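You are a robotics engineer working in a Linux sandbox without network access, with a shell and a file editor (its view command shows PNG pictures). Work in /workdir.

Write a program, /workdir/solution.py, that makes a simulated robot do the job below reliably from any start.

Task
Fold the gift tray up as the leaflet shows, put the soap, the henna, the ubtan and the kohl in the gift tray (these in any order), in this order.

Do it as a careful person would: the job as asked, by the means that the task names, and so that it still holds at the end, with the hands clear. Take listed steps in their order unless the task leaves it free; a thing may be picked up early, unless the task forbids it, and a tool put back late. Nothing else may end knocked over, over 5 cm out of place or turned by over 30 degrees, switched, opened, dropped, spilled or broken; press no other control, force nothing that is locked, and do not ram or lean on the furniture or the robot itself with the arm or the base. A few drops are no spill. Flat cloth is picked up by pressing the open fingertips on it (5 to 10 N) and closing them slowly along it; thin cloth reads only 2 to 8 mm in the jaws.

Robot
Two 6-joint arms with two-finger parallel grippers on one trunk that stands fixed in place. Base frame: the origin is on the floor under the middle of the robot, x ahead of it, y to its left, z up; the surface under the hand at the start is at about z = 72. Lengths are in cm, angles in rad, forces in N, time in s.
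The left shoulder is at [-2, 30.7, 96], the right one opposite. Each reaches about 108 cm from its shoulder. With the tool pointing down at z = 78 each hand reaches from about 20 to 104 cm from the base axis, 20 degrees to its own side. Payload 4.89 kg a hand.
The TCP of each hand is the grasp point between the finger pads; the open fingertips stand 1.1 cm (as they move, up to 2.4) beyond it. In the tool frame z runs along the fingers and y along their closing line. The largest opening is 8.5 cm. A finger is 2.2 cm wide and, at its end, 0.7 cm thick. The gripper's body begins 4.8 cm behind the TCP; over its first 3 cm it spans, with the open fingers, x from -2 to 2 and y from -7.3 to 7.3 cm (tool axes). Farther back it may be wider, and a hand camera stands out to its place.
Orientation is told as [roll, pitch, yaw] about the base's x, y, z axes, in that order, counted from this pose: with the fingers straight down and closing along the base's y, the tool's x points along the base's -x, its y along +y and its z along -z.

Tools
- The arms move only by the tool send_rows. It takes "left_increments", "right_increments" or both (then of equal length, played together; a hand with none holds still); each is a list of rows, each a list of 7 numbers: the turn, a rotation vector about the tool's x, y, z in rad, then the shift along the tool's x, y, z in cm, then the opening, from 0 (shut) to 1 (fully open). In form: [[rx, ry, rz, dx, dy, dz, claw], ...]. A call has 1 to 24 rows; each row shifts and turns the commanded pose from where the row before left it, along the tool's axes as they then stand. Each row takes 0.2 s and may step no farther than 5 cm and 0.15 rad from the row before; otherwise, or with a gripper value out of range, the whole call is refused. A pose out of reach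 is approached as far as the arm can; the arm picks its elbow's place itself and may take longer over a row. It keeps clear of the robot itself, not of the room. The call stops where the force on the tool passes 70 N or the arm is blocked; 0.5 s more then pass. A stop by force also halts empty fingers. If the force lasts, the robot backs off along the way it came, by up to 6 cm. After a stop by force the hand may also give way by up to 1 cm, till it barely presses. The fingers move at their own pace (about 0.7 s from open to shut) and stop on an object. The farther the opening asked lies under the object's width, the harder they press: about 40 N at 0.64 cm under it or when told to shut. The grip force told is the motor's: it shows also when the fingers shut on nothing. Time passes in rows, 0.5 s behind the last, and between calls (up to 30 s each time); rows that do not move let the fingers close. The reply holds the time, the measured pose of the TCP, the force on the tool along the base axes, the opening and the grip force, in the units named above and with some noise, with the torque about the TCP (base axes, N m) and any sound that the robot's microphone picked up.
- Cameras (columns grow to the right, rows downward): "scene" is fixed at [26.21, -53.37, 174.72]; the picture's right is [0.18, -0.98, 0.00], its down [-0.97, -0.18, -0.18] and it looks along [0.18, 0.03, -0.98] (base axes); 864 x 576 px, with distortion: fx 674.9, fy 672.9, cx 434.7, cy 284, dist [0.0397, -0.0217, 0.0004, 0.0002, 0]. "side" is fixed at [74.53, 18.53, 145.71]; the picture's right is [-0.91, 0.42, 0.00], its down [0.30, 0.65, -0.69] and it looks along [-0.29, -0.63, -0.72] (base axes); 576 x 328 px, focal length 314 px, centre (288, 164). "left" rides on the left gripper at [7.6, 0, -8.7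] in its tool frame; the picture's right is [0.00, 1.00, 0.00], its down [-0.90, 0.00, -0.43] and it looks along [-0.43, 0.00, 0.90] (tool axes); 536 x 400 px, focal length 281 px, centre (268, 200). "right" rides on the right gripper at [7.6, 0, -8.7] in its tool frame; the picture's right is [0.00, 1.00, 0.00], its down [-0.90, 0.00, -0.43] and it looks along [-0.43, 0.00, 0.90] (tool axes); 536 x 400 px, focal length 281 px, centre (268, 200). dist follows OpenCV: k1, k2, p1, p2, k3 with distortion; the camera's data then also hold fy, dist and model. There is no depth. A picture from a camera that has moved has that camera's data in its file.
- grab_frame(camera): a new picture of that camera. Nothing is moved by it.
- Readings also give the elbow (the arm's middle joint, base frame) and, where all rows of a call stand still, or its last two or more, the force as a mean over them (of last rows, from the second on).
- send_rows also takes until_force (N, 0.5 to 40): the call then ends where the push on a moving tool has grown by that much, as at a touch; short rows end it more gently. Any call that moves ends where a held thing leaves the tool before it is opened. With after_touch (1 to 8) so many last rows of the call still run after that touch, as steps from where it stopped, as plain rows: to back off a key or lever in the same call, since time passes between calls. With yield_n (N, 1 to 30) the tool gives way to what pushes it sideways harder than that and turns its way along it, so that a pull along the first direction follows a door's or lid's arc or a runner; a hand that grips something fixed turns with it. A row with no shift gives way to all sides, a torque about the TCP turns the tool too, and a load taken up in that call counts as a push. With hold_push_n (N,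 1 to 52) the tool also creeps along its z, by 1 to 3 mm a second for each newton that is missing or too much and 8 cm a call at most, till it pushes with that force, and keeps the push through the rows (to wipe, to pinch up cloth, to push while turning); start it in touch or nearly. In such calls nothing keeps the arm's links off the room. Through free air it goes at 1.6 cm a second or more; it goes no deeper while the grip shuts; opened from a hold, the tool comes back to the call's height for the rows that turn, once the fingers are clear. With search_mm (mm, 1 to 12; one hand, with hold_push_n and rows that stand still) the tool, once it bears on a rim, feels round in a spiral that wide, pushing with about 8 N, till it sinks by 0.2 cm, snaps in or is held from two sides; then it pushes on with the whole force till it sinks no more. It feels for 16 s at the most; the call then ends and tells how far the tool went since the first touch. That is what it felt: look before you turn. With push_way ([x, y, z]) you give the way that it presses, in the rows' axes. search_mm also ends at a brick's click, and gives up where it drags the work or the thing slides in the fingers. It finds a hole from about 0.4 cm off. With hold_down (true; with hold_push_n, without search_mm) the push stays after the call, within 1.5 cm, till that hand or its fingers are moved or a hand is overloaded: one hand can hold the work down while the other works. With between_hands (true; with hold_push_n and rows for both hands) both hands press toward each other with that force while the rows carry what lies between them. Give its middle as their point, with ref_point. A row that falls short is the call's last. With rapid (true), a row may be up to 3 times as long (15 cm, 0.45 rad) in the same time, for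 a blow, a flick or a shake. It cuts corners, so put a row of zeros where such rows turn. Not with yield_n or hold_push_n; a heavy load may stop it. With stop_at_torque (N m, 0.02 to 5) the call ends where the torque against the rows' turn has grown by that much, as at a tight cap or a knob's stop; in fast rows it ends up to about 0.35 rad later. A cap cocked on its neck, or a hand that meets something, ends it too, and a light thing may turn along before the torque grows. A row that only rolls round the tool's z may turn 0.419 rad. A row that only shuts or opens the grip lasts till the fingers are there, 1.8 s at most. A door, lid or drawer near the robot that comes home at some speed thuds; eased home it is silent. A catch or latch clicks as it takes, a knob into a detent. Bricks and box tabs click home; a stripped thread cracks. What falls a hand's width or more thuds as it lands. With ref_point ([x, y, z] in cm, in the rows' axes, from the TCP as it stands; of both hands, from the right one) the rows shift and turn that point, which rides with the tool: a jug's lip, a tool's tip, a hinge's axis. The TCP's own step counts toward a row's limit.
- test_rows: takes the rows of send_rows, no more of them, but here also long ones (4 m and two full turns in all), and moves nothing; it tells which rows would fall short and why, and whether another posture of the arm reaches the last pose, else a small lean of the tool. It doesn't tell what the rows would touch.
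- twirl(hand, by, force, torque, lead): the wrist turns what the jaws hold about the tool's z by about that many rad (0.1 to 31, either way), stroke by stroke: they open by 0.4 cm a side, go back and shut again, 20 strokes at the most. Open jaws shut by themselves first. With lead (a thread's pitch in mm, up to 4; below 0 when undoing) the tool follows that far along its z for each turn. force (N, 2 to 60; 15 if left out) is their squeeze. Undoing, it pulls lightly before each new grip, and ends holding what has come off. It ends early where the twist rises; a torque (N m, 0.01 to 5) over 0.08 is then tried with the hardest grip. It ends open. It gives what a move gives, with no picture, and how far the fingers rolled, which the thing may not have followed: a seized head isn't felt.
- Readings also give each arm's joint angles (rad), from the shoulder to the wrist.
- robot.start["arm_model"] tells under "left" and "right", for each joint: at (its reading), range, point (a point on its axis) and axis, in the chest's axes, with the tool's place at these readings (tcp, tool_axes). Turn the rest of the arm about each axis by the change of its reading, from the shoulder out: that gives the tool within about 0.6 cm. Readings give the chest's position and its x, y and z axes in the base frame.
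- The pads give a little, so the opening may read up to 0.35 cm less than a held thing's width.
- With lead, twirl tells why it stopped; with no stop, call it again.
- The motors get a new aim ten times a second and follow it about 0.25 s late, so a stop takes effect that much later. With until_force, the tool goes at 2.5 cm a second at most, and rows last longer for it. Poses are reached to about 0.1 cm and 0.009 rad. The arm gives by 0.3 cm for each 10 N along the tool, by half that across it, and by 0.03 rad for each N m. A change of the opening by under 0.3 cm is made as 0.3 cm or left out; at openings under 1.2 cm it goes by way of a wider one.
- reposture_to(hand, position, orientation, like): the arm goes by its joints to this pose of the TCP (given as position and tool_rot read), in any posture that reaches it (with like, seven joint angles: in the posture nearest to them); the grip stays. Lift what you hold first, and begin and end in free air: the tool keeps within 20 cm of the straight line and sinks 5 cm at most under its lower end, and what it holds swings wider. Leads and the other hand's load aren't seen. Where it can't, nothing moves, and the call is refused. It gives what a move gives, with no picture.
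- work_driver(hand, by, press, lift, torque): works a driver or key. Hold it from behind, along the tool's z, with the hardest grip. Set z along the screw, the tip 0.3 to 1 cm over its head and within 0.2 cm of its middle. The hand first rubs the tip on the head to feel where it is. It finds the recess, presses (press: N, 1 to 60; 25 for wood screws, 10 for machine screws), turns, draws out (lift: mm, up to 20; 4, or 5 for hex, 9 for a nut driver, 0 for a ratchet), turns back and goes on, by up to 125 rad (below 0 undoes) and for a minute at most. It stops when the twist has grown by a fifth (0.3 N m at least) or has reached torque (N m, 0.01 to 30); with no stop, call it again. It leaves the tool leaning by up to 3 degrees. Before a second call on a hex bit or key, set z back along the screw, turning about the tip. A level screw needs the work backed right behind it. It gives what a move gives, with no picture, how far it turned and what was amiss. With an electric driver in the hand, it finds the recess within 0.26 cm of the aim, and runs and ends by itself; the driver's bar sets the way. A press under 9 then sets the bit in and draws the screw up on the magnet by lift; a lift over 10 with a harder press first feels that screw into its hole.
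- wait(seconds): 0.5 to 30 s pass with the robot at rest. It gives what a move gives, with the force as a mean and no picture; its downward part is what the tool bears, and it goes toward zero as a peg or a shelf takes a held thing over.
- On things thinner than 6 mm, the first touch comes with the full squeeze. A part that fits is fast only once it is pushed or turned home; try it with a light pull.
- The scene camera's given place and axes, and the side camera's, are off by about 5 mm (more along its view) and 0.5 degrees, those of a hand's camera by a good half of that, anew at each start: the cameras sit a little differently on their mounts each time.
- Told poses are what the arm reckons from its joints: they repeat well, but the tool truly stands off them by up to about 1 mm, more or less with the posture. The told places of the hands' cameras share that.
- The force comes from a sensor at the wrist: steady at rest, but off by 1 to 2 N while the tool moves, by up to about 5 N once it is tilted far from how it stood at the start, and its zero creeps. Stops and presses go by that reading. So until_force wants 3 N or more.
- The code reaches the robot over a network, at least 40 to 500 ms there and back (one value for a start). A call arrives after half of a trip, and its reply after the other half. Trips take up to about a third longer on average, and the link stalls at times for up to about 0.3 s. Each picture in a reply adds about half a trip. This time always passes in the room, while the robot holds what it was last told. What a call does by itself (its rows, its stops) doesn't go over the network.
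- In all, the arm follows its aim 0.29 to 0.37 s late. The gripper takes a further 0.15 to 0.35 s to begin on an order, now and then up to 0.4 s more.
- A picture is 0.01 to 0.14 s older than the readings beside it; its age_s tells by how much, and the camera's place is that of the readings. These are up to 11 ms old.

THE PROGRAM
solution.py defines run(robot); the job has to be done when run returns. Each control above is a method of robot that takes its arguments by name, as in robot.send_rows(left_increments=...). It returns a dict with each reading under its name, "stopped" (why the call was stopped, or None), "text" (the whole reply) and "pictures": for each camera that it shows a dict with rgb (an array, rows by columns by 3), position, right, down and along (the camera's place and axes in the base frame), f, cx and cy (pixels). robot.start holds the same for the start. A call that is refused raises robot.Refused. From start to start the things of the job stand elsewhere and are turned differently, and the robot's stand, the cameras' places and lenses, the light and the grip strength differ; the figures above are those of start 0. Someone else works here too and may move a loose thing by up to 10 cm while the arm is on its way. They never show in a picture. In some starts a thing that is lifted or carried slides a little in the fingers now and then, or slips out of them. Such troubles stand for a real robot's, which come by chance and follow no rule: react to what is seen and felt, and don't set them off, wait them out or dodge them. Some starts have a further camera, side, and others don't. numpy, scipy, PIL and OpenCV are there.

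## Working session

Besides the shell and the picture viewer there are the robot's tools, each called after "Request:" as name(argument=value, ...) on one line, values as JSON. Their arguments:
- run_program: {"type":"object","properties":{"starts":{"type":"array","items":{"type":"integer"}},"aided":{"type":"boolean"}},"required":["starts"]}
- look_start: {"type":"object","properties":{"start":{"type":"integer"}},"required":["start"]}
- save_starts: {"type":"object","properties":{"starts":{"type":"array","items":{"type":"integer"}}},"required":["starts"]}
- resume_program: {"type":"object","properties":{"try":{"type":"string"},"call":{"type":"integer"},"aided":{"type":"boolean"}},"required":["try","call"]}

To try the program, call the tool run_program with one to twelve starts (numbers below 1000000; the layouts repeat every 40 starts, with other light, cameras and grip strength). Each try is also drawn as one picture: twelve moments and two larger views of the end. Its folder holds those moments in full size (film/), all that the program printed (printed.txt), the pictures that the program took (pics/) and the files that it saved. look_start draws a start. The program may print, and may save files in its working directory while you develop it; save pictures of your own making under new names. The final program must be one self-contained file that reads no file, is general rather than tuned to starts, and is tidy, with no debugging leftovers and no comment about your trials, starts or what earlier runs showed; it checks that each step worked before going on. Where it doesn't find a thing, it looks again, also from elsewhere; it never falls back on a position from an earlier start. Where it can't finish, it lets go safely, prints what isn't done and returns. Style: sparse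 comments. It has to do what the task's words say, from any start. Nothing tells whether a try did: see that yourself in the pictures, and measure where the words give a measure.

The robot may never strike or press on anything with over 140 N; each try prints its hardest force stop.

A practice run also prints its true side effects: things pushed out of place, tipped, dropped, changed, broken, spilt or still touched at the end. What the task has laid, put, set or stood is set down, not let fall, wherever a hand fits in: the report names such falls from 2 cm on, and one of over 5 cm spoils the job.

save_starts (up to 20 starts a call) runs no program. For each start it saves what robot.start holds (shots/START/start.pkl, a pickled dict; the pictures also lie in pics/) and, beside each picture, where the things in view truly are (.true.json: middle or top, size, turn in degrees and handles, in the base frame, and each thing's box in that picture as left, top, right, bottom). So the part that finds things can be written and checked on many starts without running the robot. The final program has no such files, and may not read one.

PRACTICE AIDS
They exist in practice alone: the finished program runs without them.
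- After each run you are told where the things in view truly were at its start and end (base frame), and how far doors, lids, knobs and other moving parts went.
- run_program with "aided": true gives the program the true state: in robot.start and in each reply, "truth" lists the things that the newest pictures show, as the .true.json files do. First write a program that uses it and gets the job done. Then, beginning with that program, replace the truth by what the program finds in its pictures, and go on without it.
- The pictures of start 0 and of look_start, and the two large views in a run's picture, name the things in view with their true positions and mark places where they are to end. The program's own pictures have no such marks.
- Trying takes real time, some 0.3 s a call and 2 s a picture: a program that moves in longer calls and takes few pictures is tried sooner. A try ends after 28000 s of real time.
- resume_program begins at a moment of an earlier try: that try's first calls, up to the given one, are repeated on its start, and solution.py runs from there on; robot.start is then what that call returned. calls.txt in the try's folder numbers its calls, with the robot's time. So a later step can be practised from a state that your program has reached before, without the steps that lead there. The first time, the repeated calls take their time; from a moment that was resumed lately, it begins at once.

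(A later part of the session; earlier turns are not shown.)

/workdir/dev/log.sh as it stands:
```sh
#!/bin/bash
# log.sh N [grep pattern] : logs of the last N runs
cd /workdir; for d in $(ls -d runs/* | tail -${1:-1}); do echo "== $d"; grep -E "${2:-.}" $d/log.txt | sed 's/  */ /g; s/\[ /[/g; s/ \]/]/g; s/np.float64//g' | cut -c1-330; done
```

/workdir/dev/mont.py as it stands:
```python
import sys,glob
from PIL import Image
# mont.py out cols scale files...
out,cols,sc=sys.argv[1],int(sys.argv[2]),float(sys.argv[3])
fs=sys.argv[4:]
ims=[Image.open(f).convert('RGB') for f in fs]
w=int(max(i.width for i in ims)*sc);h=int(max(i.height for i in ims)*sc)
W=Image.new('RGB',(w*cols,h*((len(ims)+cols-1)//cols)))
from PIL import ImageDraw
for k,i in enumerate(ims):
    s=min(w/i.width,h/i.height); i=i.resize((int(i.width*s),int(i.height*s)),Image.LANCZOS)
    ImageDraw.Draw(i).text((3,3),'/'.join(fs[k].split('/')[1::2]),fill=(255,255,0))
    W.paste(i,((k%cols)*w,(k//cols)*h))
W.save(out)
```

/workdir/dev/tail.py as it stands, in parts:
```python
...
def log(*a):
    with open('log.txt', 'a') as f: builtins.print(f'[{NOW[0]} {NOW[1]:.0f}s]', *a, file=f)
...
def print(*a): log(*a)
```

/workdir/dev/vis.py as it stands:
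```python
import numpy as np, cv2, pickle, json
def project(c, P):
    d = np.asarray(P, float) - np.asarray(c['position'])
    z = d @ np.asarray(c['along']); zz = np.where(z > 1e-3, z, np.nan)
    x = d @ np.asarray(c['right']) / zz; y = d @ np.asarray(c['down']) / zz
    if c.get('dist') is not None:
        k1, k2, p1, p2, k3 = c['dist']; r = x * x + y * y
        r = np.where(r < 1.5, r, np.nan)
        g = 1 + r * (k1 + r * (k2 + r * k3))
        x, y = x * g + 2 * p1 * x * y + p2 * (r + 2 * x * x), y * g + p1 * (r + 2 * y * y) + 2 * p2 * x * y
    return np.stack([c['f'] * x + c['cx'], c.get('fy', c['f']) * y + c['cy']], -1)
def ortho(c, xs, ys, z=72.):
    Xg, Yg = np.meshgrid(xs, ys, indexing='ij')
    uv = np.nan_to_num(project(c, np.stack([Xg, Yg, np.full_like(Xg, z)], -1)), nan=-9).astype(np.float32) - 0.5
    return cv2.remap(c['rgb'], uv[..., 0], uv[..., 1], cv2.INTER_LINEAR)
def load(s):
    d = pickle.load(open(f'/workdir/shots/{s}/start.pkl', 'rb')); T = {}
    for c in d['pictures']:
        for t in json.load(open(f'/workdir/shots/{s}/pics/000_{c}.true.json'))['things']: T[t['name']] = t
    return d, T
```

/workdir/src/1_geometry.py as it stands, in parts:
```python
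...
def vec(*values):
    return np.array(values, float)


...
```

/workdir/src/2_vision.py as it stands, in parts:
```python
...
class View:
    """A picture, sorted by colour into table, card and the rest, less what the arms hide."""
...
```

Request:
run_program(starts=[0,1,3,5,11,15,17,22], aided=true)

```text
start 0: the program ran to its end; ended at 829 s after 337 calls; force stops 0; side effects: none; picture: runs/044_start0/film.png
truly, at the start (base frame, cm): gift tray middle [48.5, -37.3, 72.1], turned 45.0 degrees; soap middle [67.7, -11.2, 73.3], turned 104.0 degrees; gift tray inside top [48.2, -37.0, 72.3], turned 45.0 degrees; henna middle [44.7, -72.1, 73.1], turned -68.0 degrees; ubtan middle [45.3, -7.0, 73.5], turned 65.0 degrees; kohl middle [54.3, -78.7, 73.1], turned 164.0 degrees; gift tray right back ear middle [51.2, -20.9, 72.1], turned to 0.0 degrees (shut 90.0, open 0.0); gift tray left inner wall middle [33.7, -52.1, 72.1], turned to 0.0 degrees (shut 90.0, open 0.0); gift tray right inner wall middle [63.3, -22.5, 72.1], turned to 0.0 degrees (shut 90.0, open 0.0); gift tray right wall top middle [60.8, -25.0, 72.1], turned to 0.0 degrees (shut 90.0, open 0.0); gift tray left front ear middle [45.7, -53.7, 72.1], turned to 0.0 degrees (shut 90.0, open 0.0); gift tray right outer wall middle [58.4, -27.4, 72.1], turned to 0.0 degrees (shut 90.0, open 0.0); gift tray left wall top middle [36.1, -49.6, 72.1], turned to 0.0 degrees (shut 90.0, open 0.0); gift tray back wall middle [41.5, -30.3, 72.1], turned to 0.0 degrees (shut 90.0, open 0.0); gift tray left outer wall middle [38.5, -47.2, 72.1], turned to 0.0 degrees (shut 90.0, open 0.0)
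truly, at the end (base frame, cm): gift tray middle [55.2, -17.6, 72.1], turned 57.0 degrees; soap middle [58.0, -13.0, 73.6], turned -149.0 degrees; gift tray inside top [54.8, -17.4, 72.3], turned 57.0 degrees; henna middle [52.7, -21.6, 73.4], turned 24.0 degrees; ubtan middle [51.7, -15.9, 73.8], turned 71.0 degrees; kohl middle [58.7, -19.5, 73.4], turned -175.0 degrees; gift tray front wall middle [60.8, -21.2, 75.3], turned to 89.3 degrees (shut 90.0, open 0.0); gift tray right wall top middle [60.8, -8.7, 78.4], turned to 92.8 degrees (shut 90.0, open 0.0); gift tray left wall top middle [49.5, -26.4, 78.4], turned to 92.9 degrees (shut 90.0, open 0.0); gift tray back wall middle [49.5, -14.0, 75.3], turned to 89.3 degrees (shut 90.0, open 0.0); gift tray right inner wall middle [60.6, -9.0, 75.3], turned to 86.5 degrees (shut 90.0, open 0.0); gift tray left inner wall middle [49.7, -26.1, 75.3], turned to 86.5 degrees (shut 90.0, open 0.0); gift tray right outer wall middle [61.0, -8.4, 75.3], turned to 89.6 degrees (shut 90.0, open 0.0); gift tray left outer wall middle [49.3, -26.7, 75.3], turned to 89.6 degrees (shut 90.0, open 0.0); gift tray right back ear middle [57.7, -6.7, 75.2], turned to 89.6 degrees (shut 90.0, open 0.0); gift tray left back ear middle [46.4, -24.4, 75.2], turned to 89.6 degrees (shut 90.0, open 0.0)
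truly, parts that move: gift tray right back ear turns from 90 (shut) to 0 (open) degrees: 0 at the start, -20.8 to 142.7 on the way, 89.6 at the end; gift tray left inner wall turns from 90 (shut) to 0 (open) degrees: 0 at the start, 0 to 110.3 on the way, 86.5 at the end; gift tray right inner wall turns from 90 (shut) to 0 (open) degrees: 0 at the start, 0 to 109.9 on the way, 86.5 at the end; gift tray right wall top turns from 90 (shut) to 0 (open) degrees: 0 at the start, 0 to 93.9 on the way, 92.8 at the end; gift tray left front ear turns from 90 (shut) to 0 (open) degrees: 0 at the start, -17 to 139.2 on the way, 89.6 at the end; gift tray right outer wall turns from 90 (shut) to 0 (open) degrees: 0 at the start, 0 to 90.4 on the way, 89.6 at the end; gift tray left wall top turns from 90 (shut) to 0 (open) degrees: 0 at the start, 0 to 99.8 on the way, 92.9 at the end; gift tray back wall turns from 90 (shut) to 0 (open) degrees: 0 at the start, 0 to 143.9 on the way, 89.3 at the end

start 1: the program ran to its end; ended at 918 s after 346 calls; force stops 0; side effects: none; picture: runs/044_start1/film.png
truly, at the start (base frame, cm): gift tray middle [50.4, -43.8, 72.1], turned -117.0 degrees; soap middle [65.4, -18.4, 73.3], turned 137.0 degrees; gift tray inside top [50.8, -44.0, 72.3], turned -117.0 degrees; henna middle [43.4, -81.3, 73.1], turned -144.0 degrees; ubtan middle [63.7, 1.4, 73.5], turned 137.0 degrees; kohl middle [59.5, -67.9, 73.1], turned 129.0 degrees; gift tray right front ear middle [35.7, -51.3, 72.1], turned to 0.0 degrees (shut 90.0, open 0.0); gift tray right outer wall middle [44.0, -56.2, 72.1], turned to 0.0 degrees (shut 90.0, open 0.0); gift tray front wall middle [41.7, -39.3, 72.1], turned to 0.0 degrees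 (shut 90.0, open 0.0); gift tray right wall top middle [42.4, -59.3, 72.1], turned to 0.0 degrees (shut 90.0, open 0.0); gift tray right inner wall middle [40.8, -62.4, 72.1], turned to 0.0 degrees (shut 90.0, open 0.0); gift tray right back ear middle [52.8, -60.2, 72.1], turned to 0.0 degrees (shut 90.0, open 0.0); gift tray back wall middle [59.2, -48.3, 72.1], turned to 0.0 degrees (shut 90.0, open 0.0); gift tray left front ear middle [48.0, -27.4, 72.1], turned to 0.0 degrees (shut 90.0, open 0.0); gift tray left outer wall middle [56.8, -31.3, 72.1], turned to 0.0 degrees (shut 90.0, open 0.0); gift tray left inner wall middle [60.0, -25.2, 72.1], turned to 0.0 degrees (shut 90.0, open 0.0)
truly, at the end (base frame, cm): gift tray middle [55.1, -22.4, 72.1], turned -99.0 degrees; soap middle [56.1, -17.6, 73.6], turned -127.0 degrees; gift tray inside top [55.5, -22.5, 72.3], turned -99.0 degrees; henna middle [54.5, -27.3, 73.4], turned 47.0 degrees; ubtan middle [51.4, -22.3, 73.8], turned 95.0 degrees; kohl middle [59.1, -22.9, 73.4], turned 172.0 degrees; gift tray back wall middle [61.7, -23.5, 75.3], turned to 89.4 degrees (shut 90.0, open 0.0); gift tray right wall top middle [53.3, -32.8, 78.4], turned to 93.7 degrees (shut 90.0, open 0.0); gift tray left wall top middle [56.8, -12.0, 78.4], turned to 90.7 degrees (shut 90.0, open 0.0); gift tray front wall middle [48.5, -21.3, 75.3], turned to 89.4 degrees (shut 90.0, open 0.0); gift tray right inner wall middle [53.4, -32.4, 75.3], turned to 85.7 degrees (shut 90.0, open 0.0); gift tray left inner wall middle [56.7, -12.4, 75.3], turned to 88.6 degrees (shut 90.0, open 0.0); gift tray right outer wall middle [53.3, -33.1, 75.3], turned to 89.6 degrees (shut 90.0, open 0.0); gift tray left outer wall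 middle [56.8, -11.7, 75.3], turned to 89.6 degrees (shut 90.0, open 0.0); gift tray right front ear middle [49.7, -32.2, 75.2], turned to 89.6 degrees (shut 90.0, open 0.0); gift tray left front ear middle [53.2, -11.4, 75.2], turned to 89.6 degrees (shut 90.0, open 0.0)
truly, parts that move: gift tray right front ear turns from 90 (shut) to 0 (open) degrees: 0 at the start, -18.3 to 142.9 on the way, 89.6 at the end; gift tray right outer wall turns from 90 (shut) to 0 (open) degrees: 0 at the start, 0 to 90.4 on the way, 89.6 at the end; gift tray front wall turns from 90 (shut) to 0 (open) degrees: 0 at the start, 0 to 142.9 on the way, 89.4 at the end; gift tray right wall top turns from 90 (shut) to 0 (open) degrees: 0 at the start, 0 to 99.8 on the way, 93.7 at the end; gift tray right inner wall turns from 90 (shut) to 0 (open) degrees: 0 at the start, 0 to 109.4 on the way, 85.7 at the end; gift tray right back ear turns from 90 (shut) to 0 (open) degrees: 0 at the start, -14.5 to 142.5 on the way, 89.6 at the end; gift tray back wall turns from 90 (shut) to 0 (open) degrees: 0 at the start, 0 to 141.8 on the way, 89.4 at the end; gift tray left front ear turns from 90 (shut) to 0 (open) degrees: 0 at the start, -18.3 to 143.3 on the way, 89.6 at the end

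start 3: the program ran to its end; ended at 782 s after 331 calls; force stops 0; side effects: none; picture: runs/044_start3/film.png
truly, at the start (base frame, cm): gift tray middle [72.1, -18.4, 72.1], turned -77.0 degrees; soap middle [38.2, 13.1, 73.3], turned -73.0 degrees; gift tray inside top [72.5, -18.3, 72.3], turned -77.0 degrees; henna middle [99.4, -27.8, 73.1], turned -29.0 degrees; ubtan middle [57.0, 21.4, 73.5], turned 3.0 degrees; kohl middle [108.4, -48.2, 73.1], turned -151.0 degrees; gift tray right front ear middle [65.8, -33.7, 72.1], turned to 0.0 degrees (shut 90.0, open 0.0); gift tray front wall middle [62.5, -20.6, 72.1], turned to 0.0 degrees (shut 90.0, open 0.0); gift tray left inner wall middle [67.3, 2.0, 72.1], turned to 0.0 degrees (shut 90.0, open 0.0); gift tray right wall top middle [76.1, -35.4, 72.1], turned to 0.0 degrees (shut 90.0, open 0.0); gift tray right outer wall middle [75.3, -32.0, 72.1], turned to 0.0 degrees (shut 90.0, open 0.0); gift tray right inner wall middle [76.9, -38.7, 72.1], turned to 0.0 degrees (shut 90.0, open 0.0); gift tray left wall top middle [68.1, -1.3, 72.1], turned to 0.0 degrees (shut 90.0, open 0.0); gift tray left outer wall middle [68.9, -4.7, 72.1], turned to 0.0 degrees (shut 90.0, open 0.0); gift tray left back ear middle [78.4, -3.0, 72.1], turned to 0.0 degrees (shut 90.0, open 0.0); gift tray left front ear middle [59.6, -7.5, 72.1], turned to 0.0 degrees (shut 90.0, open 0.0)
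truly, at the end (base frame, cm): gift tray middle [65.9, -12.2, 72.2], turned -77.0 degrees; soap middle [64.8, -7.2, 73.6], turned 76.0 degrees; gift tray inside top [66.2, -12.1, 72.3], turned -77.0 degrees; henna middle [67.1, -17.2, 73.4], turned 69.0 degrees; ubtan middle [62.5, -13.5, 73.8], turned 9.0 degrees; kohl middle [69.7, -11.1, 73.4], turned -144.0 degrees; gift tray back wall middle [72.4, -10.7, 75.3], turned to 89.4 degrees (shut 90.0, open 0.0); gift tray left wall top middle [63.5, -1.9, 78.5], turned to 89.2 degrees (shut 90.0, open 0.0); gift tray right wall top middle [68.2, -22.4, 78.4], turned to 94.8 degrees (shut 90.0, open 0.0); gift tray front wall middle [59.3, -13.7, 75.3], turned to 89.4 degrees (shut 90.0, open 0.0); gift tray left inner wall middle [63.6, -2.3, 75.4], turned to 90.1 degrees (shut 90.0, open 0.0); gift tray right inner wall middle [68.1, -22.0, 75.3], turned to 84.5 degrees (shut 90.0, open 0.0); gift tray left outer wall middle [63.4, -1.6, 75.3], turned to 89.6 degrees (shut 90.0, open 0.0); gift tray right outer wall middle [68.3, -22.7, 75.3], turned to 89.6 degrees (shut 90.0, open 0.0); gift tray left front ear middle [59.9, -2.8, 75.2], turned to 89.6 degrees (shut 90.0, open 0.0); gift tray right front ear middle [64.6, -23.2, 75.2], turned to 89.6 degrees (shut 90.0, open 0.0)
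truly, parts that move: gift tray right front ear turns from 90 (shut) to 0 (open) degrees: 0 at the start, -20.7 to 144.3 on the way, 89.6 at the end; gift tray front wall turns from 90 (shut) to 0 (open) degrees: 0 at the start, 0 to 143.8 on the way, 89.4 at the end; gift tray left inner wall turns from 90 (shut) to 0 (open) degrees: 0 at the start, 0 to 110.9 on the way, 90.1 at the end; gift tray right wall top turns from 90 (shut) to 0 (open) degrees: 0 at the start, 0 to 98.7 on the way, 94.8 at the end; gift tray right outer wall turns from 90 (shut) to 0 (open) degrees: 0 at the start, 0 to 89.9 on the way, 89.6 at the end; gift tray right inner wall turns from 90 (shut) to 0 (open) degrees: 0 at the start, 0 to 99.8 on the way, 84.5 at the end; gift tray left wall top turns from 90 (shut) to 0 (open) degrees: 0 at the start, 0 to 90.4 on the way, 89.2 at the end; gift tray left outer wall turns from 90 (shut) to 0 (open) degrees: 0 at the start, 0 to 91.3 on the way, 89.6 at the end

start 5: the program ran to its end; ended at 535 s after 219 calls; force stops 0; side effects: none; picture: runs/044_start5/film.png
truly, at the start (base frame, cm): gift tray middle [53.2, -48.0, 72.1], turned -65.0 degrees; soap middle [55.6, -18.6, 73.3], turned 147.0 degrees; gift tray inside top [53.5, -47.9, 72.3], turned -65.0 degrees; henna middle [60.5, -84.2, 73.1], turned 126.0 degrees; ubtan middle [51.0, -3.5, 73.5], turned -175.0 degrees; kohl middle [52.1, -90.8, 73.1], turned -64.0 degrees; gift tray right front ear middle [50.1, -64.3, 72.1], turned to 0.0 degrees (shut 90.0, open 0.0); gift tray left inner wall middle [44.3, -29.1, 72.1], turned to 0.0 degrees (shut 90.0, open 0.0); gift tray left wall top middle [45.8, -32.2, 72.1], turned to 0.0 degrees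 (shut 90.0, open 0.0); gift tray left back ear middle [56.2, -31.7, 72.1], turned to 0.0 degrees (shut 90.0, open 0.0); gift tray front wall middle [44.3, -52.2, 72.1], turned to 0.0 degrees (shut 90.0, open 0.0); gift tray left outer wall middle [47.3, -35.3, 72.1], turned to 0.0 degrees (shut 90.0, open 0.0); gift tray right wall top middle [60.5, -63.9, 72.1], turned to 0.0 degrees (shut 90.0, open 0.0); gift tray right inner wall middle [62.0, -67.0, 72.1], turned to 0.0 degrees (shut 90.0, open 0.0); gift tray right outer wall middle [59.1, -60.7, 72.1], turned to 0.0 degrees (shut 90.0, open 0.0); gift tray left front ear middle [38.7, -39.9, 72.1], turned to 0.0 degrees (shut 90.0, open 0.0)
truly, at the end (base frame, cm): gift tray middle [47.6, -39.8, 72.1], turned -64.0 degrees; soap middle [55.6, -18.6, 73.3], turned 147.0 degrees; gift tray inside top [48.0, -39.7, 72.3], turned -64.0 degrees; henna middle [60.5, -84.2, 73.1], turned 126.0 degrees; ubtan middle [51.0, -3.5, 73.5], turned -175.0 degrees; kohl middle [52.1, -90.8, 73.1], turned -64.0 degrees; gift tray front wall middle [41.2, -42.9, 75.3], turned to 80.8 degrees (shut 90.0, open 0.0); gift tray right front ear middle [48.5, -51.4, 75.6], turned to 84.7 degrees (shut 90.0, open 0.0); gift tray back wall middle [54.0, -36.8, 75.3], turned to 81.2 degrees (shut 90.0, open 0.0); gift tray right back ear middle [56.1, -47.9, 75.6], turned to 82.5 degrees (shut 90.0, open 0.0); gift tray right outer wall middle [53.6, -52.5, 72.2], turned to 0.0 degrees (shut 90.0, open 0.0); gift tray left front ear middle [35.1, -30.9, 75.1], turned to -6.3 degrees (shut 90.0, open 0.0); gift tray left back ear middle [48.5, -24.5, 75.1], turned to -6.0 degrees (shut 90.0, open 0.0); gift tray right wall top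 middle [55.1, -55.6, 72.2], turned to -0.0 degrees (shut 90.0, open 0.0); gift tray left outer wall middle [41.6, -27.2, 72.2], turned to 0.0 degrees (shut 90.0, open 0.0); gift tray left wall top middle [40.1, -24.1, 72.2], turned to -0.0 degrees (shut 90.0, open 0.0)
truly, parts that move: gift tray right front ear turns from 90 (shut) to 0 (open) degrees: 0 at the start, -18.1 to 144.3 on the way, 84.7 at the end; gift tray left inner wall turns from 90 (shut) to 0 (open) degrees: 0 at the start, 0 to 0 on the way, -0 at the end; gift tray left wall top turns from 90 (shut) to 0 (open) degrees: 0 at the start, 0 to 0 on the way, -0 at the end; gift tray left back ear turns from 90 (shut) to 0 (open) degrees: 0 at the start, -17.9 to 0 on the way, -6 at the end; gift tray front wall turns from 90 (shut) to 0 (open) degrees: 0 at the start, 0 to 142.9 on the way, 80.8 at the end; gift tray left outer wall turns from 90 (shut) to 0 (open) degrees: 0 at the start, 0 to 0 on the way, 0 at the end; gift tray right wall top turns from 90 (shut) to 0 (open) degrees: 0 at the start, 0 to 0 on the way, -0 at the end; gift tray right inner wall turns from 90 (shut) to 0 (open) degrees: 0 at the start, 0 to 0 on the way, -0 at the end

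start 11: the program ran to its end; ended at 349 s after 146 calls; force stops 0; side effects: none; picture: runs/044_start11/film.png
truly, at the start (base frame, cm): gift tray middle [41.1, -56.8, 72.1], turned -84.0 degrees; soap middle [42.7, -14.9, 73.3], turned 158.0 degrees; gift tray inside top [41.5, -56.8, 72.3], turned -84.0 degrees; henna middle [33.8, -86.4, 73.1], turned -158.0 degrees; ubtan middle [49.1, -23.9, 73.5], turned -48.0 degrees; kohl middle [65.2, -77.4, 73.1], turned -46.0 degrees; gift tray back wall middle [50.8, -55.8, 72.1], turned to 0.0 degrees (shut 90.0, open 0.0); leaflet middle [67.9, -43.4, 85.3], turned -92.0 degrees; gift tray left back ear middle [49.2, -42.4, 72.1], turned to 0.0 degrees (shut 90.0, open 0.0); gift tray right back ear middle [52.1, -69.2, 72.1], turned to 0.0 degrees (shut 90.0, open 0.0); gift tray left outer wall middle [39.5, -42.9, 72.1], turned to 0.0 degrees (shut 90.0, open 0.0); gift tray right outer wall middle [42.6, -70.7, 72.1], turned to 0.0 degrees (shut 90.0, open 0.0); gift tray front wall middle [31.3, -57.9, 72.1], turned to 0.0 degrees (shut 90.0, open 0.0); gift tray left wall top middle [39.2, -39.4, 72.1], turned to 0.0 degrees (shut 90.0, open 0.0); gift tray right wall top middle [42.9, -74.2, 72.1], turned to 0.0 degrees (shut 90.0, open 0.0); gift tray left front ear middle [30.0, -44.5, 72.1], turned to 0.0 degrees (shut 90.0, open 0.0)
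truly, at the end (base frame, cm): gift tray middle [43.1, -28.6, 72.1], turned -84.0 degrees; gift tray inside top [43.5, -28.6, 72.3], turned -84.0 degrees; henna middle [28.5, -102.5, 73.1], turned -3.0 degrees; ubtan middle [69.6, -12.6, 73.5], turned -48.0 degrees; kohl middle [65.2, -77.4, 73.1], turned -46.0 degrees; gift tray back wall middle [52.9, -27.7, 72.2], turned to 0.0 degrees (shut 90.0, open 0.0); gift tray front wall middle [33.3, -29.6, 72.2], turned to 0.0 degrees (shut 90.0, open 0.0); gift tray left outer wall middle [41.7, -14.7, 72.2], turned to 0.0 degrees (shut 90.0, open 0.0); gift tray right outer wall middle [44.4, -42.6, 72.2], turned to 0.0 degrees (shut 90.0, open 0.0); gift tray left back ear middle [51.4, -14.3, 72.2], turned to 0.0 degrees (shut 90.0, open 0.0); gift tray right back ear middle [54.0, -41.1, 72.2], turned to 0.0 degrees (shut 90.0, open 0.0); gift tray left front ear middle [32.1, -16.1, 72.2], turned to 0.0 degrees (shut 90.0, open 0.0); gift tray right front ear middle [34.8, -43.0, 72.2], turned to 0.0 degrees (shut 90.0, open 0.0); gift tray left wall top middle [41.4, -11.2, 72.2], turned to -0.0 degrees (shut 90.0, open 0.0); gift tray right wall top middle [44.8, -46.0, 72.2], turned to 0.0 degrees (shut 90.0, open 0.0); gift tray left inner wall middle [41.1, -7.8, 72.2], turned to -0.0 degrees (shut 90.0, open 0.0)
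truly, parts that move: gift tray back wall turns from 90 (shut) to 0 (open) degrees: 0 at the start, 0 to 0 on the way, 0 at the end; gift tray left back ear turns from 90 (shut) to 0 (open) degrees: 0 at the start, 0 to 0 on the way, 0 at the end; gift tray right back ear turns from 90 (shut) to 0 (open) degrees: 0 at the start, 0 to 0 on the way, 0 at the end; gift tray left outer wall turns from 90 (shut) to 0 (open) degrees: 0 at the start, 0 to 0 on the way, 0 at the end; gift tray right outer wall turns from 90 (shut) to 0 (open) degrees: 0 at the start, 0 to 0 on the way, 0 at the end; gift tray front wall turns from 90 (shut) to 0 (open) degrees: 0 at the start, 0 to 0 on the way, 0 at the end; gift tray left wall top turns from 90 (shut) to 0 (open) degrees: 0 at the start, 0 to 0 on the way, -0 at the end; gift tray right wall top turns from 90 (shut) to 0 (open) degrees: 0 at the start, 0 to 0 on the way, 0 at the end

start 15: the program ran to its end; ended at 645 s after 279 calls; force stops 0; side effects: none; picture: runs/044_start15/film.png
truly, at the start (base frame, cm): gift tray middle [57.2, -21.3, 72.1], turned 91.0 degrees; soap middle [34.0, 0.3, 73.3], turned -48.0 degrees; gift tray inside top [56.8, -21.3, 72.3], turned 91.0 degrees; henna middle [63.3, -51.5, 73.1], turned 87.0 degrees; ubtan middle [46.4, 14.3, 73.5], turned -148.0 degrees; kohl middle [78.4, -40.1, 73.1], turned 149.0 degrees; gift tray left inner wall middle [57.5, -42.2, 72.1], turned to 0.0 degrees (shut 90.0, open 0.0); gift tray left wall top middle [57.4, -38.8, 72.1], turned to 0.0 degrees (shut 90.0, open 0.0); gift tray left outer wall middle [57.4, -35.3, 72.1], turned to 0.0 degrees (shut 90.0, open 0.0); leaflet middle [77.1, 2.9, 85.3], turned -58.0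 degrees; gift tray left back ear middle [47.7, -34.9, 72.1], turned to 0.0 degrees (shut 90.0, open 0.0); gift tray left front ear middle [67.1, -34.7, 72.1], turned to 0.0 degrees (shut 90.0, open 0.0); gift tray right inner wall middle [57.0, -0.4, 72.1], turned to 0.0 degrees (shut 90.0, open 0.0); gift tray right wall top middle [57.1, -3.8, 72.1], turned to 0.0 degrees (shut 90.0, open 0.0); gift tray right outer wall middle [57.1, -7.3, 72.1], turned to 0.0 degrees (shut 90.0, open 0.0); gift tray right back ear middle [47.4, -8.0, 72.1], turned to 0.0 degrees (shut 90.0, open 0.0)
truly, at the end (base frame, cm): gift tray middle [57.0, -21.3, 72.1], turned 91.0 degrees; soap middle [57.0, -16.2, 73.6], turned 63.0 degrees; gift tray inside top [56.6, -21.3, 72.3], turned 91.0 degrees; henna middle [57.3, -26.1, 73.4], turned -123.0 degrees; ubtan middle [53.3, -21.8, 73.8], turned -131.0 degrees; kohl middle [61.1, -21.0, 73.4], turned 170.0 degrees; gift tray front wall middle [63.7, -21.2, 75.3], turned to 89.3 degrees (shut 90.0, open 0.0); gift tray left wall top middle [57.2, -31.9, 78.4], turned to 92.2 degrees (shut 90.0, open 0.0); gift tray right wall top middle [56.9, -10.8, 78.4], turned to 93.0 degrees (shut 90.0, open 0.0); gift tray back wall middle [50.4, -21.4, 75.3], turned to 89.3 degrees (shut 90.0, open 0.0); gift tray left inner wall middle [57.2, -31.5, 75.3], turned to 87.2 degrees (shut 90.0, open 0.0); gift tray right inner wall middle [56.9, -11.2, 75.3], turned to 86.4 degrees (shut 90.0, open 0.0); gift tray left outer wall middle [57.2, -32.2, 75.3], turned to 89.6 degrees (shut 90.0, open 0.0); gift tray right outer wall middle [56.9, -10.5, 75.3], turned to 89.6 degrees (shut 90.0, open 0.0); gift tray left back ear middle [53.5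, -31.9, 75.2], turned to 89.6 degrees (shut 90.0, open 0.0); gift tray right back ear middle [53.2, -10.9, 75.2], turned to 89.6 degrees (shut 90.0, open 0.0)
truly, parts that move: gift tray left inner wall turns from 90 (shut) to 0 (open) degrees: 0 at the start, 0 to 110.2 on the way, 87.2 at the end; gift tray left wall top turns from 90 (shut) to 0 (open) degrees: 0 at the start, 0 to 93 on the way, 92.2 at the end; gift tray left outer wall turns from 90 (shut) to 0 (open) degrees: 0 at the start, 0 to 90.2 on the way, 89.6 at the end; gift tray left back ear turns from 90 (shut) to 0 (open) degrees: 0 at the start, -17.7 to 142.8 on the way, 89.6 at the end; gift tray left front ear turns from 90 (shut) to 0 (open) degrees: 0 at the start, -12.1 to 140.5 on the way, 89.6 at the end; gift tray right inner wall turns from 90 (shut) to 0 (open) degrees: 0 at the start, 0 to 108.9 on the way, 86.4 at the end; gift tray right wall top turns from 90 (shut) to 0 (open) degrees: 0 at the start, 0 to 99.4 on the way, 93 at the end; gift tray right outer wall turns from 90 (shut) to 0 (open) degrees: 0 at the start, 0 to 90.4 on the way, 89.6 at the end

start 17: the program ran to its end; ended at 205 s after 112 calls; force stops 0; side effects: none; picture: runs/044_start17/film.png
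truly, at the start (base frame, cm): gift tray middle [49.6, -32.9, 72.1], turned 133.0 degrees; soap middle [41.1, -3.0, 73.3], turned -27.0 degrees; gift tray inside top [49.3, -33.1, 72.3], turned 133.0 degrees; henna middle [43.0, -57.0, 73.1], turned 162.0 degrees; ubtan middle [57.8, -2.1, 73.5], turned -173.0 degrees; kohl middle [61.0, -77.2, 73.1], turned -38.0 degrees; gift tray right front ear middle [47.4, -16.4, 72.1], turned to 0.0 degrees (shut 90.0, open 0.0); gift tray front wall middle [56.7, -26.1, 72.1], turned to 0.0 degrees (shut 90.0, open 0.0); gift tray right outer wall middle [40.0, -22.7, 72.1], turned to 0.0 degrees (shut 90.0, open 0.0); gift tray right wall top middle [37.6, -20.1, 72.1], turned to 0.0 degrees (shut 90.0, open 0.0); gift tray right inner wall middle [35.2, -17.6, 72.1], turned to 0.0 degrees (shut 90.0, open 0.0); leaflet middle [80.9, -28.5, 85.3], turned -79.0 degrees; gift tray left front ear middle [65.9, -36.1, 72.1], turned to 0.0 degrees (shut 90.0, open 0.0); gift tray right back ear middle [33.3, -29.7, 72.1], turned to 0.0 degrees (shut 90.0, open 0.0); gift tray back wall middle [42.4, -39.6, 72.1], turned to 0.0 degrees (shut 90.0, open 0.0); gift tray left outer wall middle [59.2, -43.1, 72.1], turned to 0.0 degrees (shut 90.0, open 0.0)
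truly, at the end (base frame, cm): gift tray middle [49.4, -33.1, 72.1], turned 133.0 degrees; soap middle [41.1, -3.0, 73.3], turned -27.0 degrees; gift tray inside top [49.1, -33.4, 72.3], turned 133.0 degrees; henna middle [43.0, -57.0, 73.1], turned 162.0 degrees; ubtan middle [57.8, -2.1, 73.5], turned -173.0 degrees; kohl middle [61.0, -77.2, 73.1], turned -38.0 degrees; gift tray left outer wall middle [58.9, -43.4, 72.2], turned to 0.0 degrees (shut 90.0, open 0.0); gift tray front wall middle [56.5, -26.4, 72.2], turned to 0.0 degrees (shut 90.0, open 0.0); gift tray left front ear middle [65.6, -36.4, 72.2], turned to 0.0 degrees (shut 90.0, open 0.0); gift tray back wall middle [42.2, -39.9, 72.2], turned to 0.0 degrees (shut 90.0, open 0.0); gift tray left wall top middle [61.3, -45.9, 72.2], turned to -0.0 degrees (shut 90.0, open 0.0); gift tray left back ear middle [51.5, -49.6, 72.2], turned to 0.0 degrees (shut 90.0, open 0.0); gift tray right outer wall middle [39.8, -22.9, 72.2], turned to 0.0 degrees (shut 90.0, open 0.0); gift tray left inner wall middle [63.7, -48.4, 72.2], turned to -0.0 degrees (shut 90.0, open 0.0); gift tray right wall top middle [37.4, -20.4, 72.2], turned to 0.0 degrees (shut 90.0, open 0.0); gift tray right back ear middle [33.1, -29.9, 72.2], turned to 0.0 degrees (shut 90.0, open 0.0)
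truly, parts that move: gift tray right front ear turns from 90 (shut) to 0 (open) degrees: 0 at the start, 0 to 0 on the way, 0 at the end; gift tray front wall turns from 90 (shut) to 0 (open) degrees: 0 at the start, 0 to 0 on the way, 0 at the end; gift tray right outer wall turns from 90 (shut) to 0 (open) degrees: 0 at the start, 0 to 0 on the way, 0 at the end; gift tray right wall top turns from 90 (shut) to 0 (open) degrees: 0 at the start, 0 to 0 on the way, 0 at the end; gift tray right inner wall turns from 90 (shut) to 0 (open) degrees: 0 at the start, 0 to 0 on the way, 0 at the end; gift tray left front ear turns from 90 (shut) to 0 (open) degrees: 0 at the start, 0 to 0 on the way, 0 at the end; gift tray right back ear turns from 90 (shut) to 0 (open) degrees: 0 at the start, 0 to 0 on the way, 0 at the end; gift tray back wall turns from 90 (shut) to 0 (open) degrees: 0 at the start, 0 to 0 on the way, 0 at the end

start 22: the program ran to its end; ended at 857 s after 323 calls; force stops 0; side effects: none; picture: runs/044_start22/film.png
truly, at the start (base frame, cm): gift tray middle [57.8, -23.1, 72.1], turned -61.0 degrees; soap middle [54.5, 11.5, 73.3], turned -117.0 degrees; gift tray inside top [58.2, -22.9, 72.3], turned -61.0 degrees; henna middle [96.5, -41.4, 73.1], turned -99.0 degrees; ubtan middle [36.7, 18.7, 73.5], turned 94.0 degrees; kohl middle [85.6, -41.1, 73.1], turned 6.0 degrees; leaflet middle [82.4, -2.1, 85.3], turned -55.0 degrees; gift tray left back ear middle [59.7, -6.6, 72.1], turned to 0.0 degrees (shut 90.0, open 0.0); gift tray right front ear middle [55.9, -39.5, 72.1], turned to 0.0 degrees (shut 90.0, open 0.0); gift tray left inner wall middle [47.7, -4.8, 72.1], turned to 0.0 degrees (shut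 90.0, open 0.0); gift tray right inner wall middle [68.0, -41.3, 72.1], turned to 0.0 degrees (shut 90.0, open 0.0); gift tray left wall top middle [49.3, -7.8, 72.1], turned to 0.0 degrees (shut 90.0, open 0.0); gift tray right wall top middle [66.3, -38.3, 72.1], turned to 0.0 degrees (shut 90.0, open 0.0); gift tray left outer wall middle [51.0, -10.8, 72.1], turned to 0.0 degrees (shut 90.0, open 0.0); gift tray right outer wall middle [64.6, -35.3, 72.1], turned to 0.0 degrees (shut 90.0, open 0.0); gift tray back wall middle [66.4, -18.3, 72.1], turned to 0.0 degrees (shut 90.0, open 0.0)
truly, at the end (base frame, cm): gift tray middle [54.5, -18.5, 72.1], turned -59.0 degrees; soap middle [51.9, -14.1, 73.6], turned -86.0 degrees; gift tray inside top [54.8, -18.3, 72.3], turned -59.0 degrees; henna middle [57.2, -22.3, 73.4], turned -93.0 degrees; ubtan middle [51.5, -20.7, 73.8], turned 135.0 degrees; kohl middle [57.7, -16.1, 73.4], turned 34.0 degrees; gift tray back wall middle [60.2, -15.0, 75.3], turned to 89.4 degrees (shut 90.0, open 0.0); gift tray left wall top middle [49.1, -9.5, 78.4], turned to 93.3 degrees (shut 90.0, open 0.0); gift tray right wall top middle [59.9, -27.5, 78.5], turned to 86.2 degrees (shut 90.0, open 0.0); gift tray left inner wall middle [49.3, -9.8, 75.3], turned to 86.1 degrees (shut 90.0, open 0.0); gift tray front wall middle [48.8, -21.9, 75.3], turned to 89.4 degrees (shut 90.0, open 0.0); gift tray right inner wall middle [59.7, -27.2, 75.4], turned to 93.1 degrees (shut 90.0, open 0.0); gift tray left outer wall middle [48.9, -9.2, 75.3], turned to 89.6 degrees (shut 90.0, open 0.0); gift tray right outer wall middle [60.1, -27.8, 75.3], turned to 89.6 degrees (shut 90.0, open 0.0); gift tray left front ear middle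 [45.9, -11.4, 75.2], turned to 89.6 degrees (shut 90.0, open 0.0); gift tray right front ear middle [56.8, -29.4, 75.2], turned to 89.6 degrees (shut 90.0, open 0.0)
truly, parts that move: gift tray left back ear turns from 90 (shut) to 0 (open) degrees: 0 at the start, -11.4 to 140.3 on the way, 89.6 at the end; gift tray right front ear turns from 90 (shut) to 0 (open) degrees: 0 at the start, -14.6 to 144.2 on the way, 89.6 at the end; gift tray left inner wall turns from 90 (shut) to 0 (open) degrees: 0 at the start, 0 to 108.6 on the way, 86.1 at the end; gift tray right inner wall turns from 90 (shut) to 0 (open) degrees: 0 at the start, 0 to 111.1 on the way, 93.1 at the end; gift tray left wall top turns from 90 (shut) to 0 (open) degrees: 0 at the start, 0 to 98.9 on the way, 93.3 at the end; gift tray right wall top turns from 90 (shut) to 0 (open) degrees: 0 at the start, 0 to 86.3 on the way, 86.2 at the end; gift tray left outer wall turns from 90 (shut) to 0 (open) degrees: 0 at the start, 0 to 90.4 on the way, 89.6 at the end; gift tray right outer wall turns from 90 (shut) to 0 (open) degrees: 0 at the start, 0 to 90.6 on the way, 89.6 at the end
```

```bash
cd /workdir; dev/log.sh 8 "STOPPED|Not done|Error|None| end |set |drew|thud|line" | cut -c1-200
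```

```text
== runs/044_start0
[29 60s] set soap True [78.2 10.2 -178.6] 0
[57 133s] prise right None
[91 224s] prise right None
[213 569s] end left True bw=88 fw=88 lbe=84 lfe=82 rbe=90 rfe=90 riw=86 row=90 rwt=93
[259 684s] end right True bw=89 fw=89 lbe=90 liw=86 low=90 rbe=90 rfe=90 riw=86 row=90 rwt=93
[281 728s] set kohl True [58.7 -19.6 -212.8] 0.3
[298 759s] set henna True [52.7 -21.6 -156.3] 0.3
[316 795s] set ubtan True [51.9 -15.9 -219.5] 0.3
[333 825s] set soap True [58.1 -13.1 -149.5] 0.3
== runs/044_start1
[29 70s] set soap True [79.2 12.9 -178.6] 0
[138 389s] STOPPED in track ['track892'] the tray is not where it was
[202 580s] end left True bw=88 fw=88 lbe=90 liw=88 low=90 lwt=91 rbe=84 rfe=84
[254 728s] end right True bw=89 fw=89 lfe=90 liw=89 low=90 lwt=91 rfe=90 riw=86 row=90 rwt=95
[287 800s] set kohl True [59.2 -22.8 -189.6] 0.3
[307 840s] set henna True [54.5 -27.2 -133.1] 0.3
[324 874s] set ubtan True [51.4 -22.3 -196.6] 0.3
[342 913s] set soap True [56.1 -17.4 -126.6] 0.3
== runs/044_start11
[29 69s] set henna True [28.5 -102.4 -183.2] 0
[48 110s] set soap True [74.2 -0.8 -183.2] 0
[74 170s] set ubtan True [69.6 -12.5 -183.2] 0
[92 222s] STOPPED in track ['track892'] the tray is not where it was
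[102 248s] STOPPED in track ['track892'] the tray is not where it was
[112 272s] STOPPED in track ['track892'] the tray is not where it was
[122 295s] STOPPED in track ['track892'] the tray is not where it was
[132 320s] STOPPED in track ['track892'] the tray is not where it was
[142 343s] STOPPED in track ['track892'] the tray is not where it was
[144 346s] Not done: a long wall does not stand
== runs/044_start15
[154 387s] end right True bw=88 fw=88 lbe=90 liw=87 low=90 lwt=92 rbe=83 rfe=82
[199 505s] end left True bw=89 fw=89 lbe=90 liw=87 low=90 lwt=92 rbe=90 riw=86 row=90 rwt=93
[220 540s] set kohl True [61.3 -21.1 -179.3] 0.3
[240 576s] set henna True [57.3 -26.1 -122.8] 0.3
[258 610s] set ubtan True [53.4 -21.9 -185.9] 0.3
[275 641s] set soap True [57.1 -16.3 -115.9] 0.3
== runs/044_start17
[23 36s] STOPPED in track ['track892'] the tray is not where it was
[40 70s] STOPPED in track ['track892'] the tray is not where it was
[57 102s] STOPPED in track ['track892'] the tray is not where it was
[74 134s] STOPPED in track ['track892'] the tray is not where it was
[91 166s] STOPPED in track ['track892'] the tray is not where it was
[108 199s] STOPPED in track ['track892'] the tray is not where it was
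[110 201s] Not done: a long wall does not stand
== runs/044_start22
[34 76s] prise left None
[166 479s] end right True bw=88 fw=88 lbe=83 lfe=83 rfe=90 riw=93 row=90 rwt=86
[212 608s] end left True bw=89 fw=89 lbe=90 liw=86 low=90 lwt=93 rfe=90 riw=93 row=90 rwt=86
[251 695s] set kohl True [57.9 -16. -148.9] 0.3
[261 720s] drew henna [92.12 -37.09 81.27]
[278 760s] set henna True [57.2 -22.6 -92.4] 0.3
[300 809s] set ubtan True [51.6 -20.6 -155.9] 0.3
[319 852s] set soap True [51.9 -14. -85.9] 0.3
== runs/044_start3
[56 121s] prise right None
[171 446s] end left True bw=88 fw=88 lfe=90 liw=90 low=90 lwt=89 rbe=82 rfe=85
[229 580s] end right True bw=89 fw=89 lfe=90 liw=90 low=90 lwt=89 rfe=90 riw=84 row=90 rwt=95
[251 634s] drew kohl [92.68 -39.33 5.37]
[267 664s] set kohl True [69.9 -11. -167.4] 0.3
[276 682s] drew henna [90.56 -22.81 150.9]
[292 711s] set henna True [67.1 -17. -110.6] 0.3
[310 745s] set ubtan True [62.4 -13.6 -174.1] 0.3
[327 777s] set soap True [64.7 -7.2 -103.8] 0.3
== runs/044_start5
[125 311s] STOPPED in track ['track892'] the tray is not where it was
[143 355s] STOPPED in track ['track892'] the tray is not where it was
[161 398s] STOPPED in track ['track892'] the tray is not where it was
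[179 442s] STOPPED in track ['track892'] the tray is not where it was
[197 485s] STOPPED in track ['track892'] the tray is not where it was
[215 529s] STOPPED in track ['track892'] the tray is not where it was
[217 532s] Not done: an ear is not turned in
```

```bash
cd /workdir; dev/log.sh 8 "track|station|STOP" | awk '/==/{p=($2 ~ /start(17|11|5)$/)} p' | cut -c1-150 | awk '/==/{n=0} n++<9'; for s in 17 11 5; do ls runs/044_start$s/pics/*.png | tail -3 | tr '\n' ' '; echo; done; python dev/mont.py /tmp/g.png 3 0.85 $(for s in 17 11 5; do ls runs/044_start$s/pics/*.png | tail -1; done) $(for s in 0 3 22; do ls runs/044_start$s/pics/*.png | tail -1; done)
```

```text
== runs/044_start11
[13 14s] station ('walls', 'left') ([3.9, -11.9, 9.5], [-32.0, -12.0, 10.0]) ease 0.95 goods hksu
[82 193s] track moved 3.2 err [0.1, 0.0, 0.6]
[89 211s] track moved 2.3 err [-0.0, -0.0, -0.4]
[92 222s] STOPPED in track ['track892'] the tray is not where it was
[99 234s] station ('walls', 'left') ([-24.4, -11.5, 8.9], [-36.0, -12.0, 10.0]) ease 1.00 goods khsu
[102 248s] STOPPED in track ['track892'] the tray is not where it was
[109 260s] station ('walls', 'left') ([-24.4, -11.5, 8.9], [-36.0, -12.0, 10.0]) ease 1.00 goods khsu
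[112 272s] STOPPED in track ['track892'] the tray is not where it was
== runs/044_start17
[13 13s] station ('walls', 'left') stay ease 0.95 goods khus
[23 36s] STOPPED in track ['track892'] the tray is not where it was
[30 45s] station ('walls', 'left') stay ease 0.96 goods khus
[40 70s] STOPPED in track ['track892'] the tray is not where it was
[47 78s] station ('walls', 'left') stay ease 0.97 goods khus
[57 102s] STOPPED in track ['track892'] the tray is not where it was
[64 111s] station ('walls', 'left') stay ease 0.96 goods khus
[74 134s] STOPPED in track ['track892'] the tray is not where it was
== runs/044_start5
[13 14s] station ('walls', 'right') stay ease 0.92 goods hsuk
[69 165s] station ('end', 'right') ([-2.8, -13.4, 18.7], [-8.0, -18.0, 20.0]) ease 1.00 goods hsuk
[76 182s] track moved 1.1 err [-0.2, -0.1, 0.2]
[100 254s] track moved 0.1 err [-0.3, -0.1, 0.5]
[100 254s] track moved 0.0 err [-0.3, -0.1, 0.5]
[107 265s] station ('end', 'left') ([-7.2, -17.4, 18.8], [-12.0, -18.0, 20.0]) ease 1.00 goods hsuk
[114 282s] track moved 0.9 err [-0.2, -0.0, -0.2]
[125 311s] STOPPED in track ['track892'] the tray is not where it was
runs/044_start17/pics/119_side.png runs/044_start17/pics/123_left.png runs/044_start17/pics/131_left.png 
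runs/044_start11/pics/167_scene.png runs/044_start11/pics/168_side.png runs/044_start11/pics/171_left.png 
runs/044_start5/pics/239_side.png runs/044_start5/pics/242_left.png runs/044_start5/pics/251_left.png 
```

View /tmp/g.png

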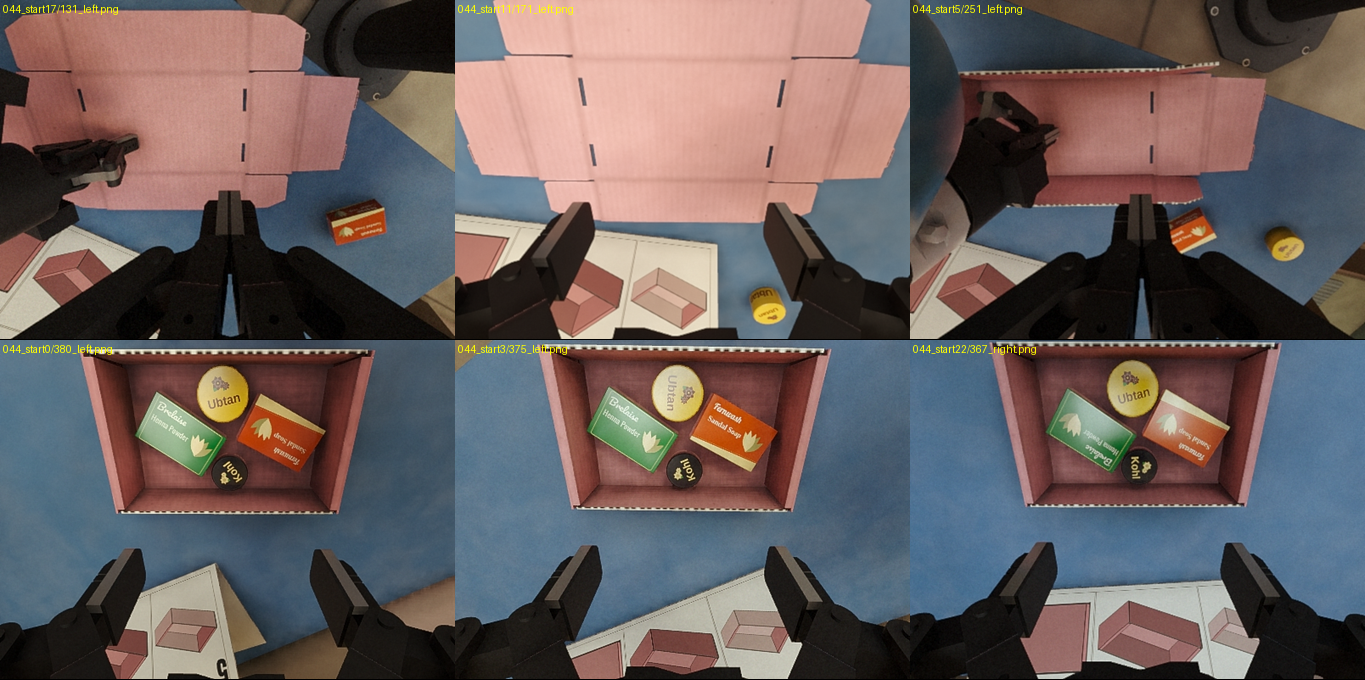

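```bash
cd /workdir && cat > dev/k1.py <<'E'
import sys,json,glob; sys.path.insert(0,'/workdir/dev')
from v1 import *
np.set_printoptions(precision=2)
def pic(f):
    p=json.load(open(f[:-4]+'.json')); p['rgb']=cv2.imread(f)[...,::-1]; return p
if __name__=='__main__':
  ims=[]
  for f,pts in (('17/pics/131_left',[(230,130),(380,130),(470,200),(200,30)]),('11/pics/171_left',[(260,130),(30,130),(400,300),(200,30)]),('5/pics/251_left',[(230,140),(380,130),(470,200),(200,220)]),('0/pics/380_left',[(160,150),(270,185),(470,200),(400,100)])):
    v=View(pic(f'runs/044_start{f}.png'),[(vec(0,0,0),vec(0,0,1),1)])
    print(f)
    for x,y in pts: s=np.s_[y-4:y+4,x-4:x+4]; r,g,b=np.log(v.rgb[s].mean((0,1))+12); print('  ',v.rgb[s].mean((0,1)).round(),'abs',vec(r-b,g-(r+b)/2,r-g,g-b),'rel',vec(v.warm[s].mean(),v.green[s].mean(),v.light[s].mean()))
    ims.append(np.dstack([v.table*255,0*v.card,v.card*255]).astype(np.uint8)[::2,::2])
  cv2.imwrite('/tmp/f.png',np.hstack(ims))
E
python dev/k1.py
```

```text
17/pics/131_left
   [201. 149. 139.] abs [ 0.35 -0.11  0.28  0.07] rel [ 0.71 -0.13  0.2 ]
   [170. 119. 116.] abs [ 0.36 -0.15  0.33  0.03] rel [ 0.72 -0.18  0.03]
   [ 76.  93. 111.] abs [-0.34  0.01 -0.18 -0.15] rel [ 0.03 -0.01 -0.  ]
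   [189. 137. 125.] abs [ 0.38 -0.11  0.3   0.08] rel [ 0.75 -0.14  0.11]
11/pics/171_left
   [233. 181. 167.] abs [ 0.31 -0.08  0.24  0.07] rel [ 0.58 -0.12  0.21]
   [234. 180. 168.] abs [ 0.31 -0.09  0.25  0.07] rel [ 0.58 -0.13  0.21]
   [51. 38. 30.] abs [ 0.39 -0.03  0.22  0.17] rel [ 0.66 -0.06 -1.23]
   [237. 188. 175.] abs [ 0.29 -0.08  0.22  0.07] rel [ 0.56 -0.11  0.25]
5/pics/251_left
   [166. 112. 103.] abs [ 0.44 -0.15  0.37  0.07] rel [ 0.76 -0.16  0.07]
   [165. 112. 104.] abs [ 0.42 -0.14  0.36  0.07] rel [ 0.75 -0.16  0.07]
   [62. 75. 91.] abs [-0.33 -0.   -0.16 -0.17] rel [-0.01 -0.02 -0.04]
   [134.  70.  66.] abs [ 0.62 -0.27  0.58  0.04] rel [ 0.94 -0.28 -0.32]
0/pics/380_left
   [102.  48.  41.] abs [ 0.77 -0.26  0.65  0.12] rel [ 1.14 -0.3  -0.81]
   [95. 52. 47.] abs [ 0.6  -0.21  0.51  0.08] rel [ 0.97 -0.25 -0.71]
   [60. 81. 98.] abs [-0.43  0.04 -0.26 -0.17] rel [-0.06  0.   -0.07]
   [103.  45.  38.] abs [ 0.83 -0.29  0.71  0.12] rel [ 1.2  -0.33 -0.85]
```

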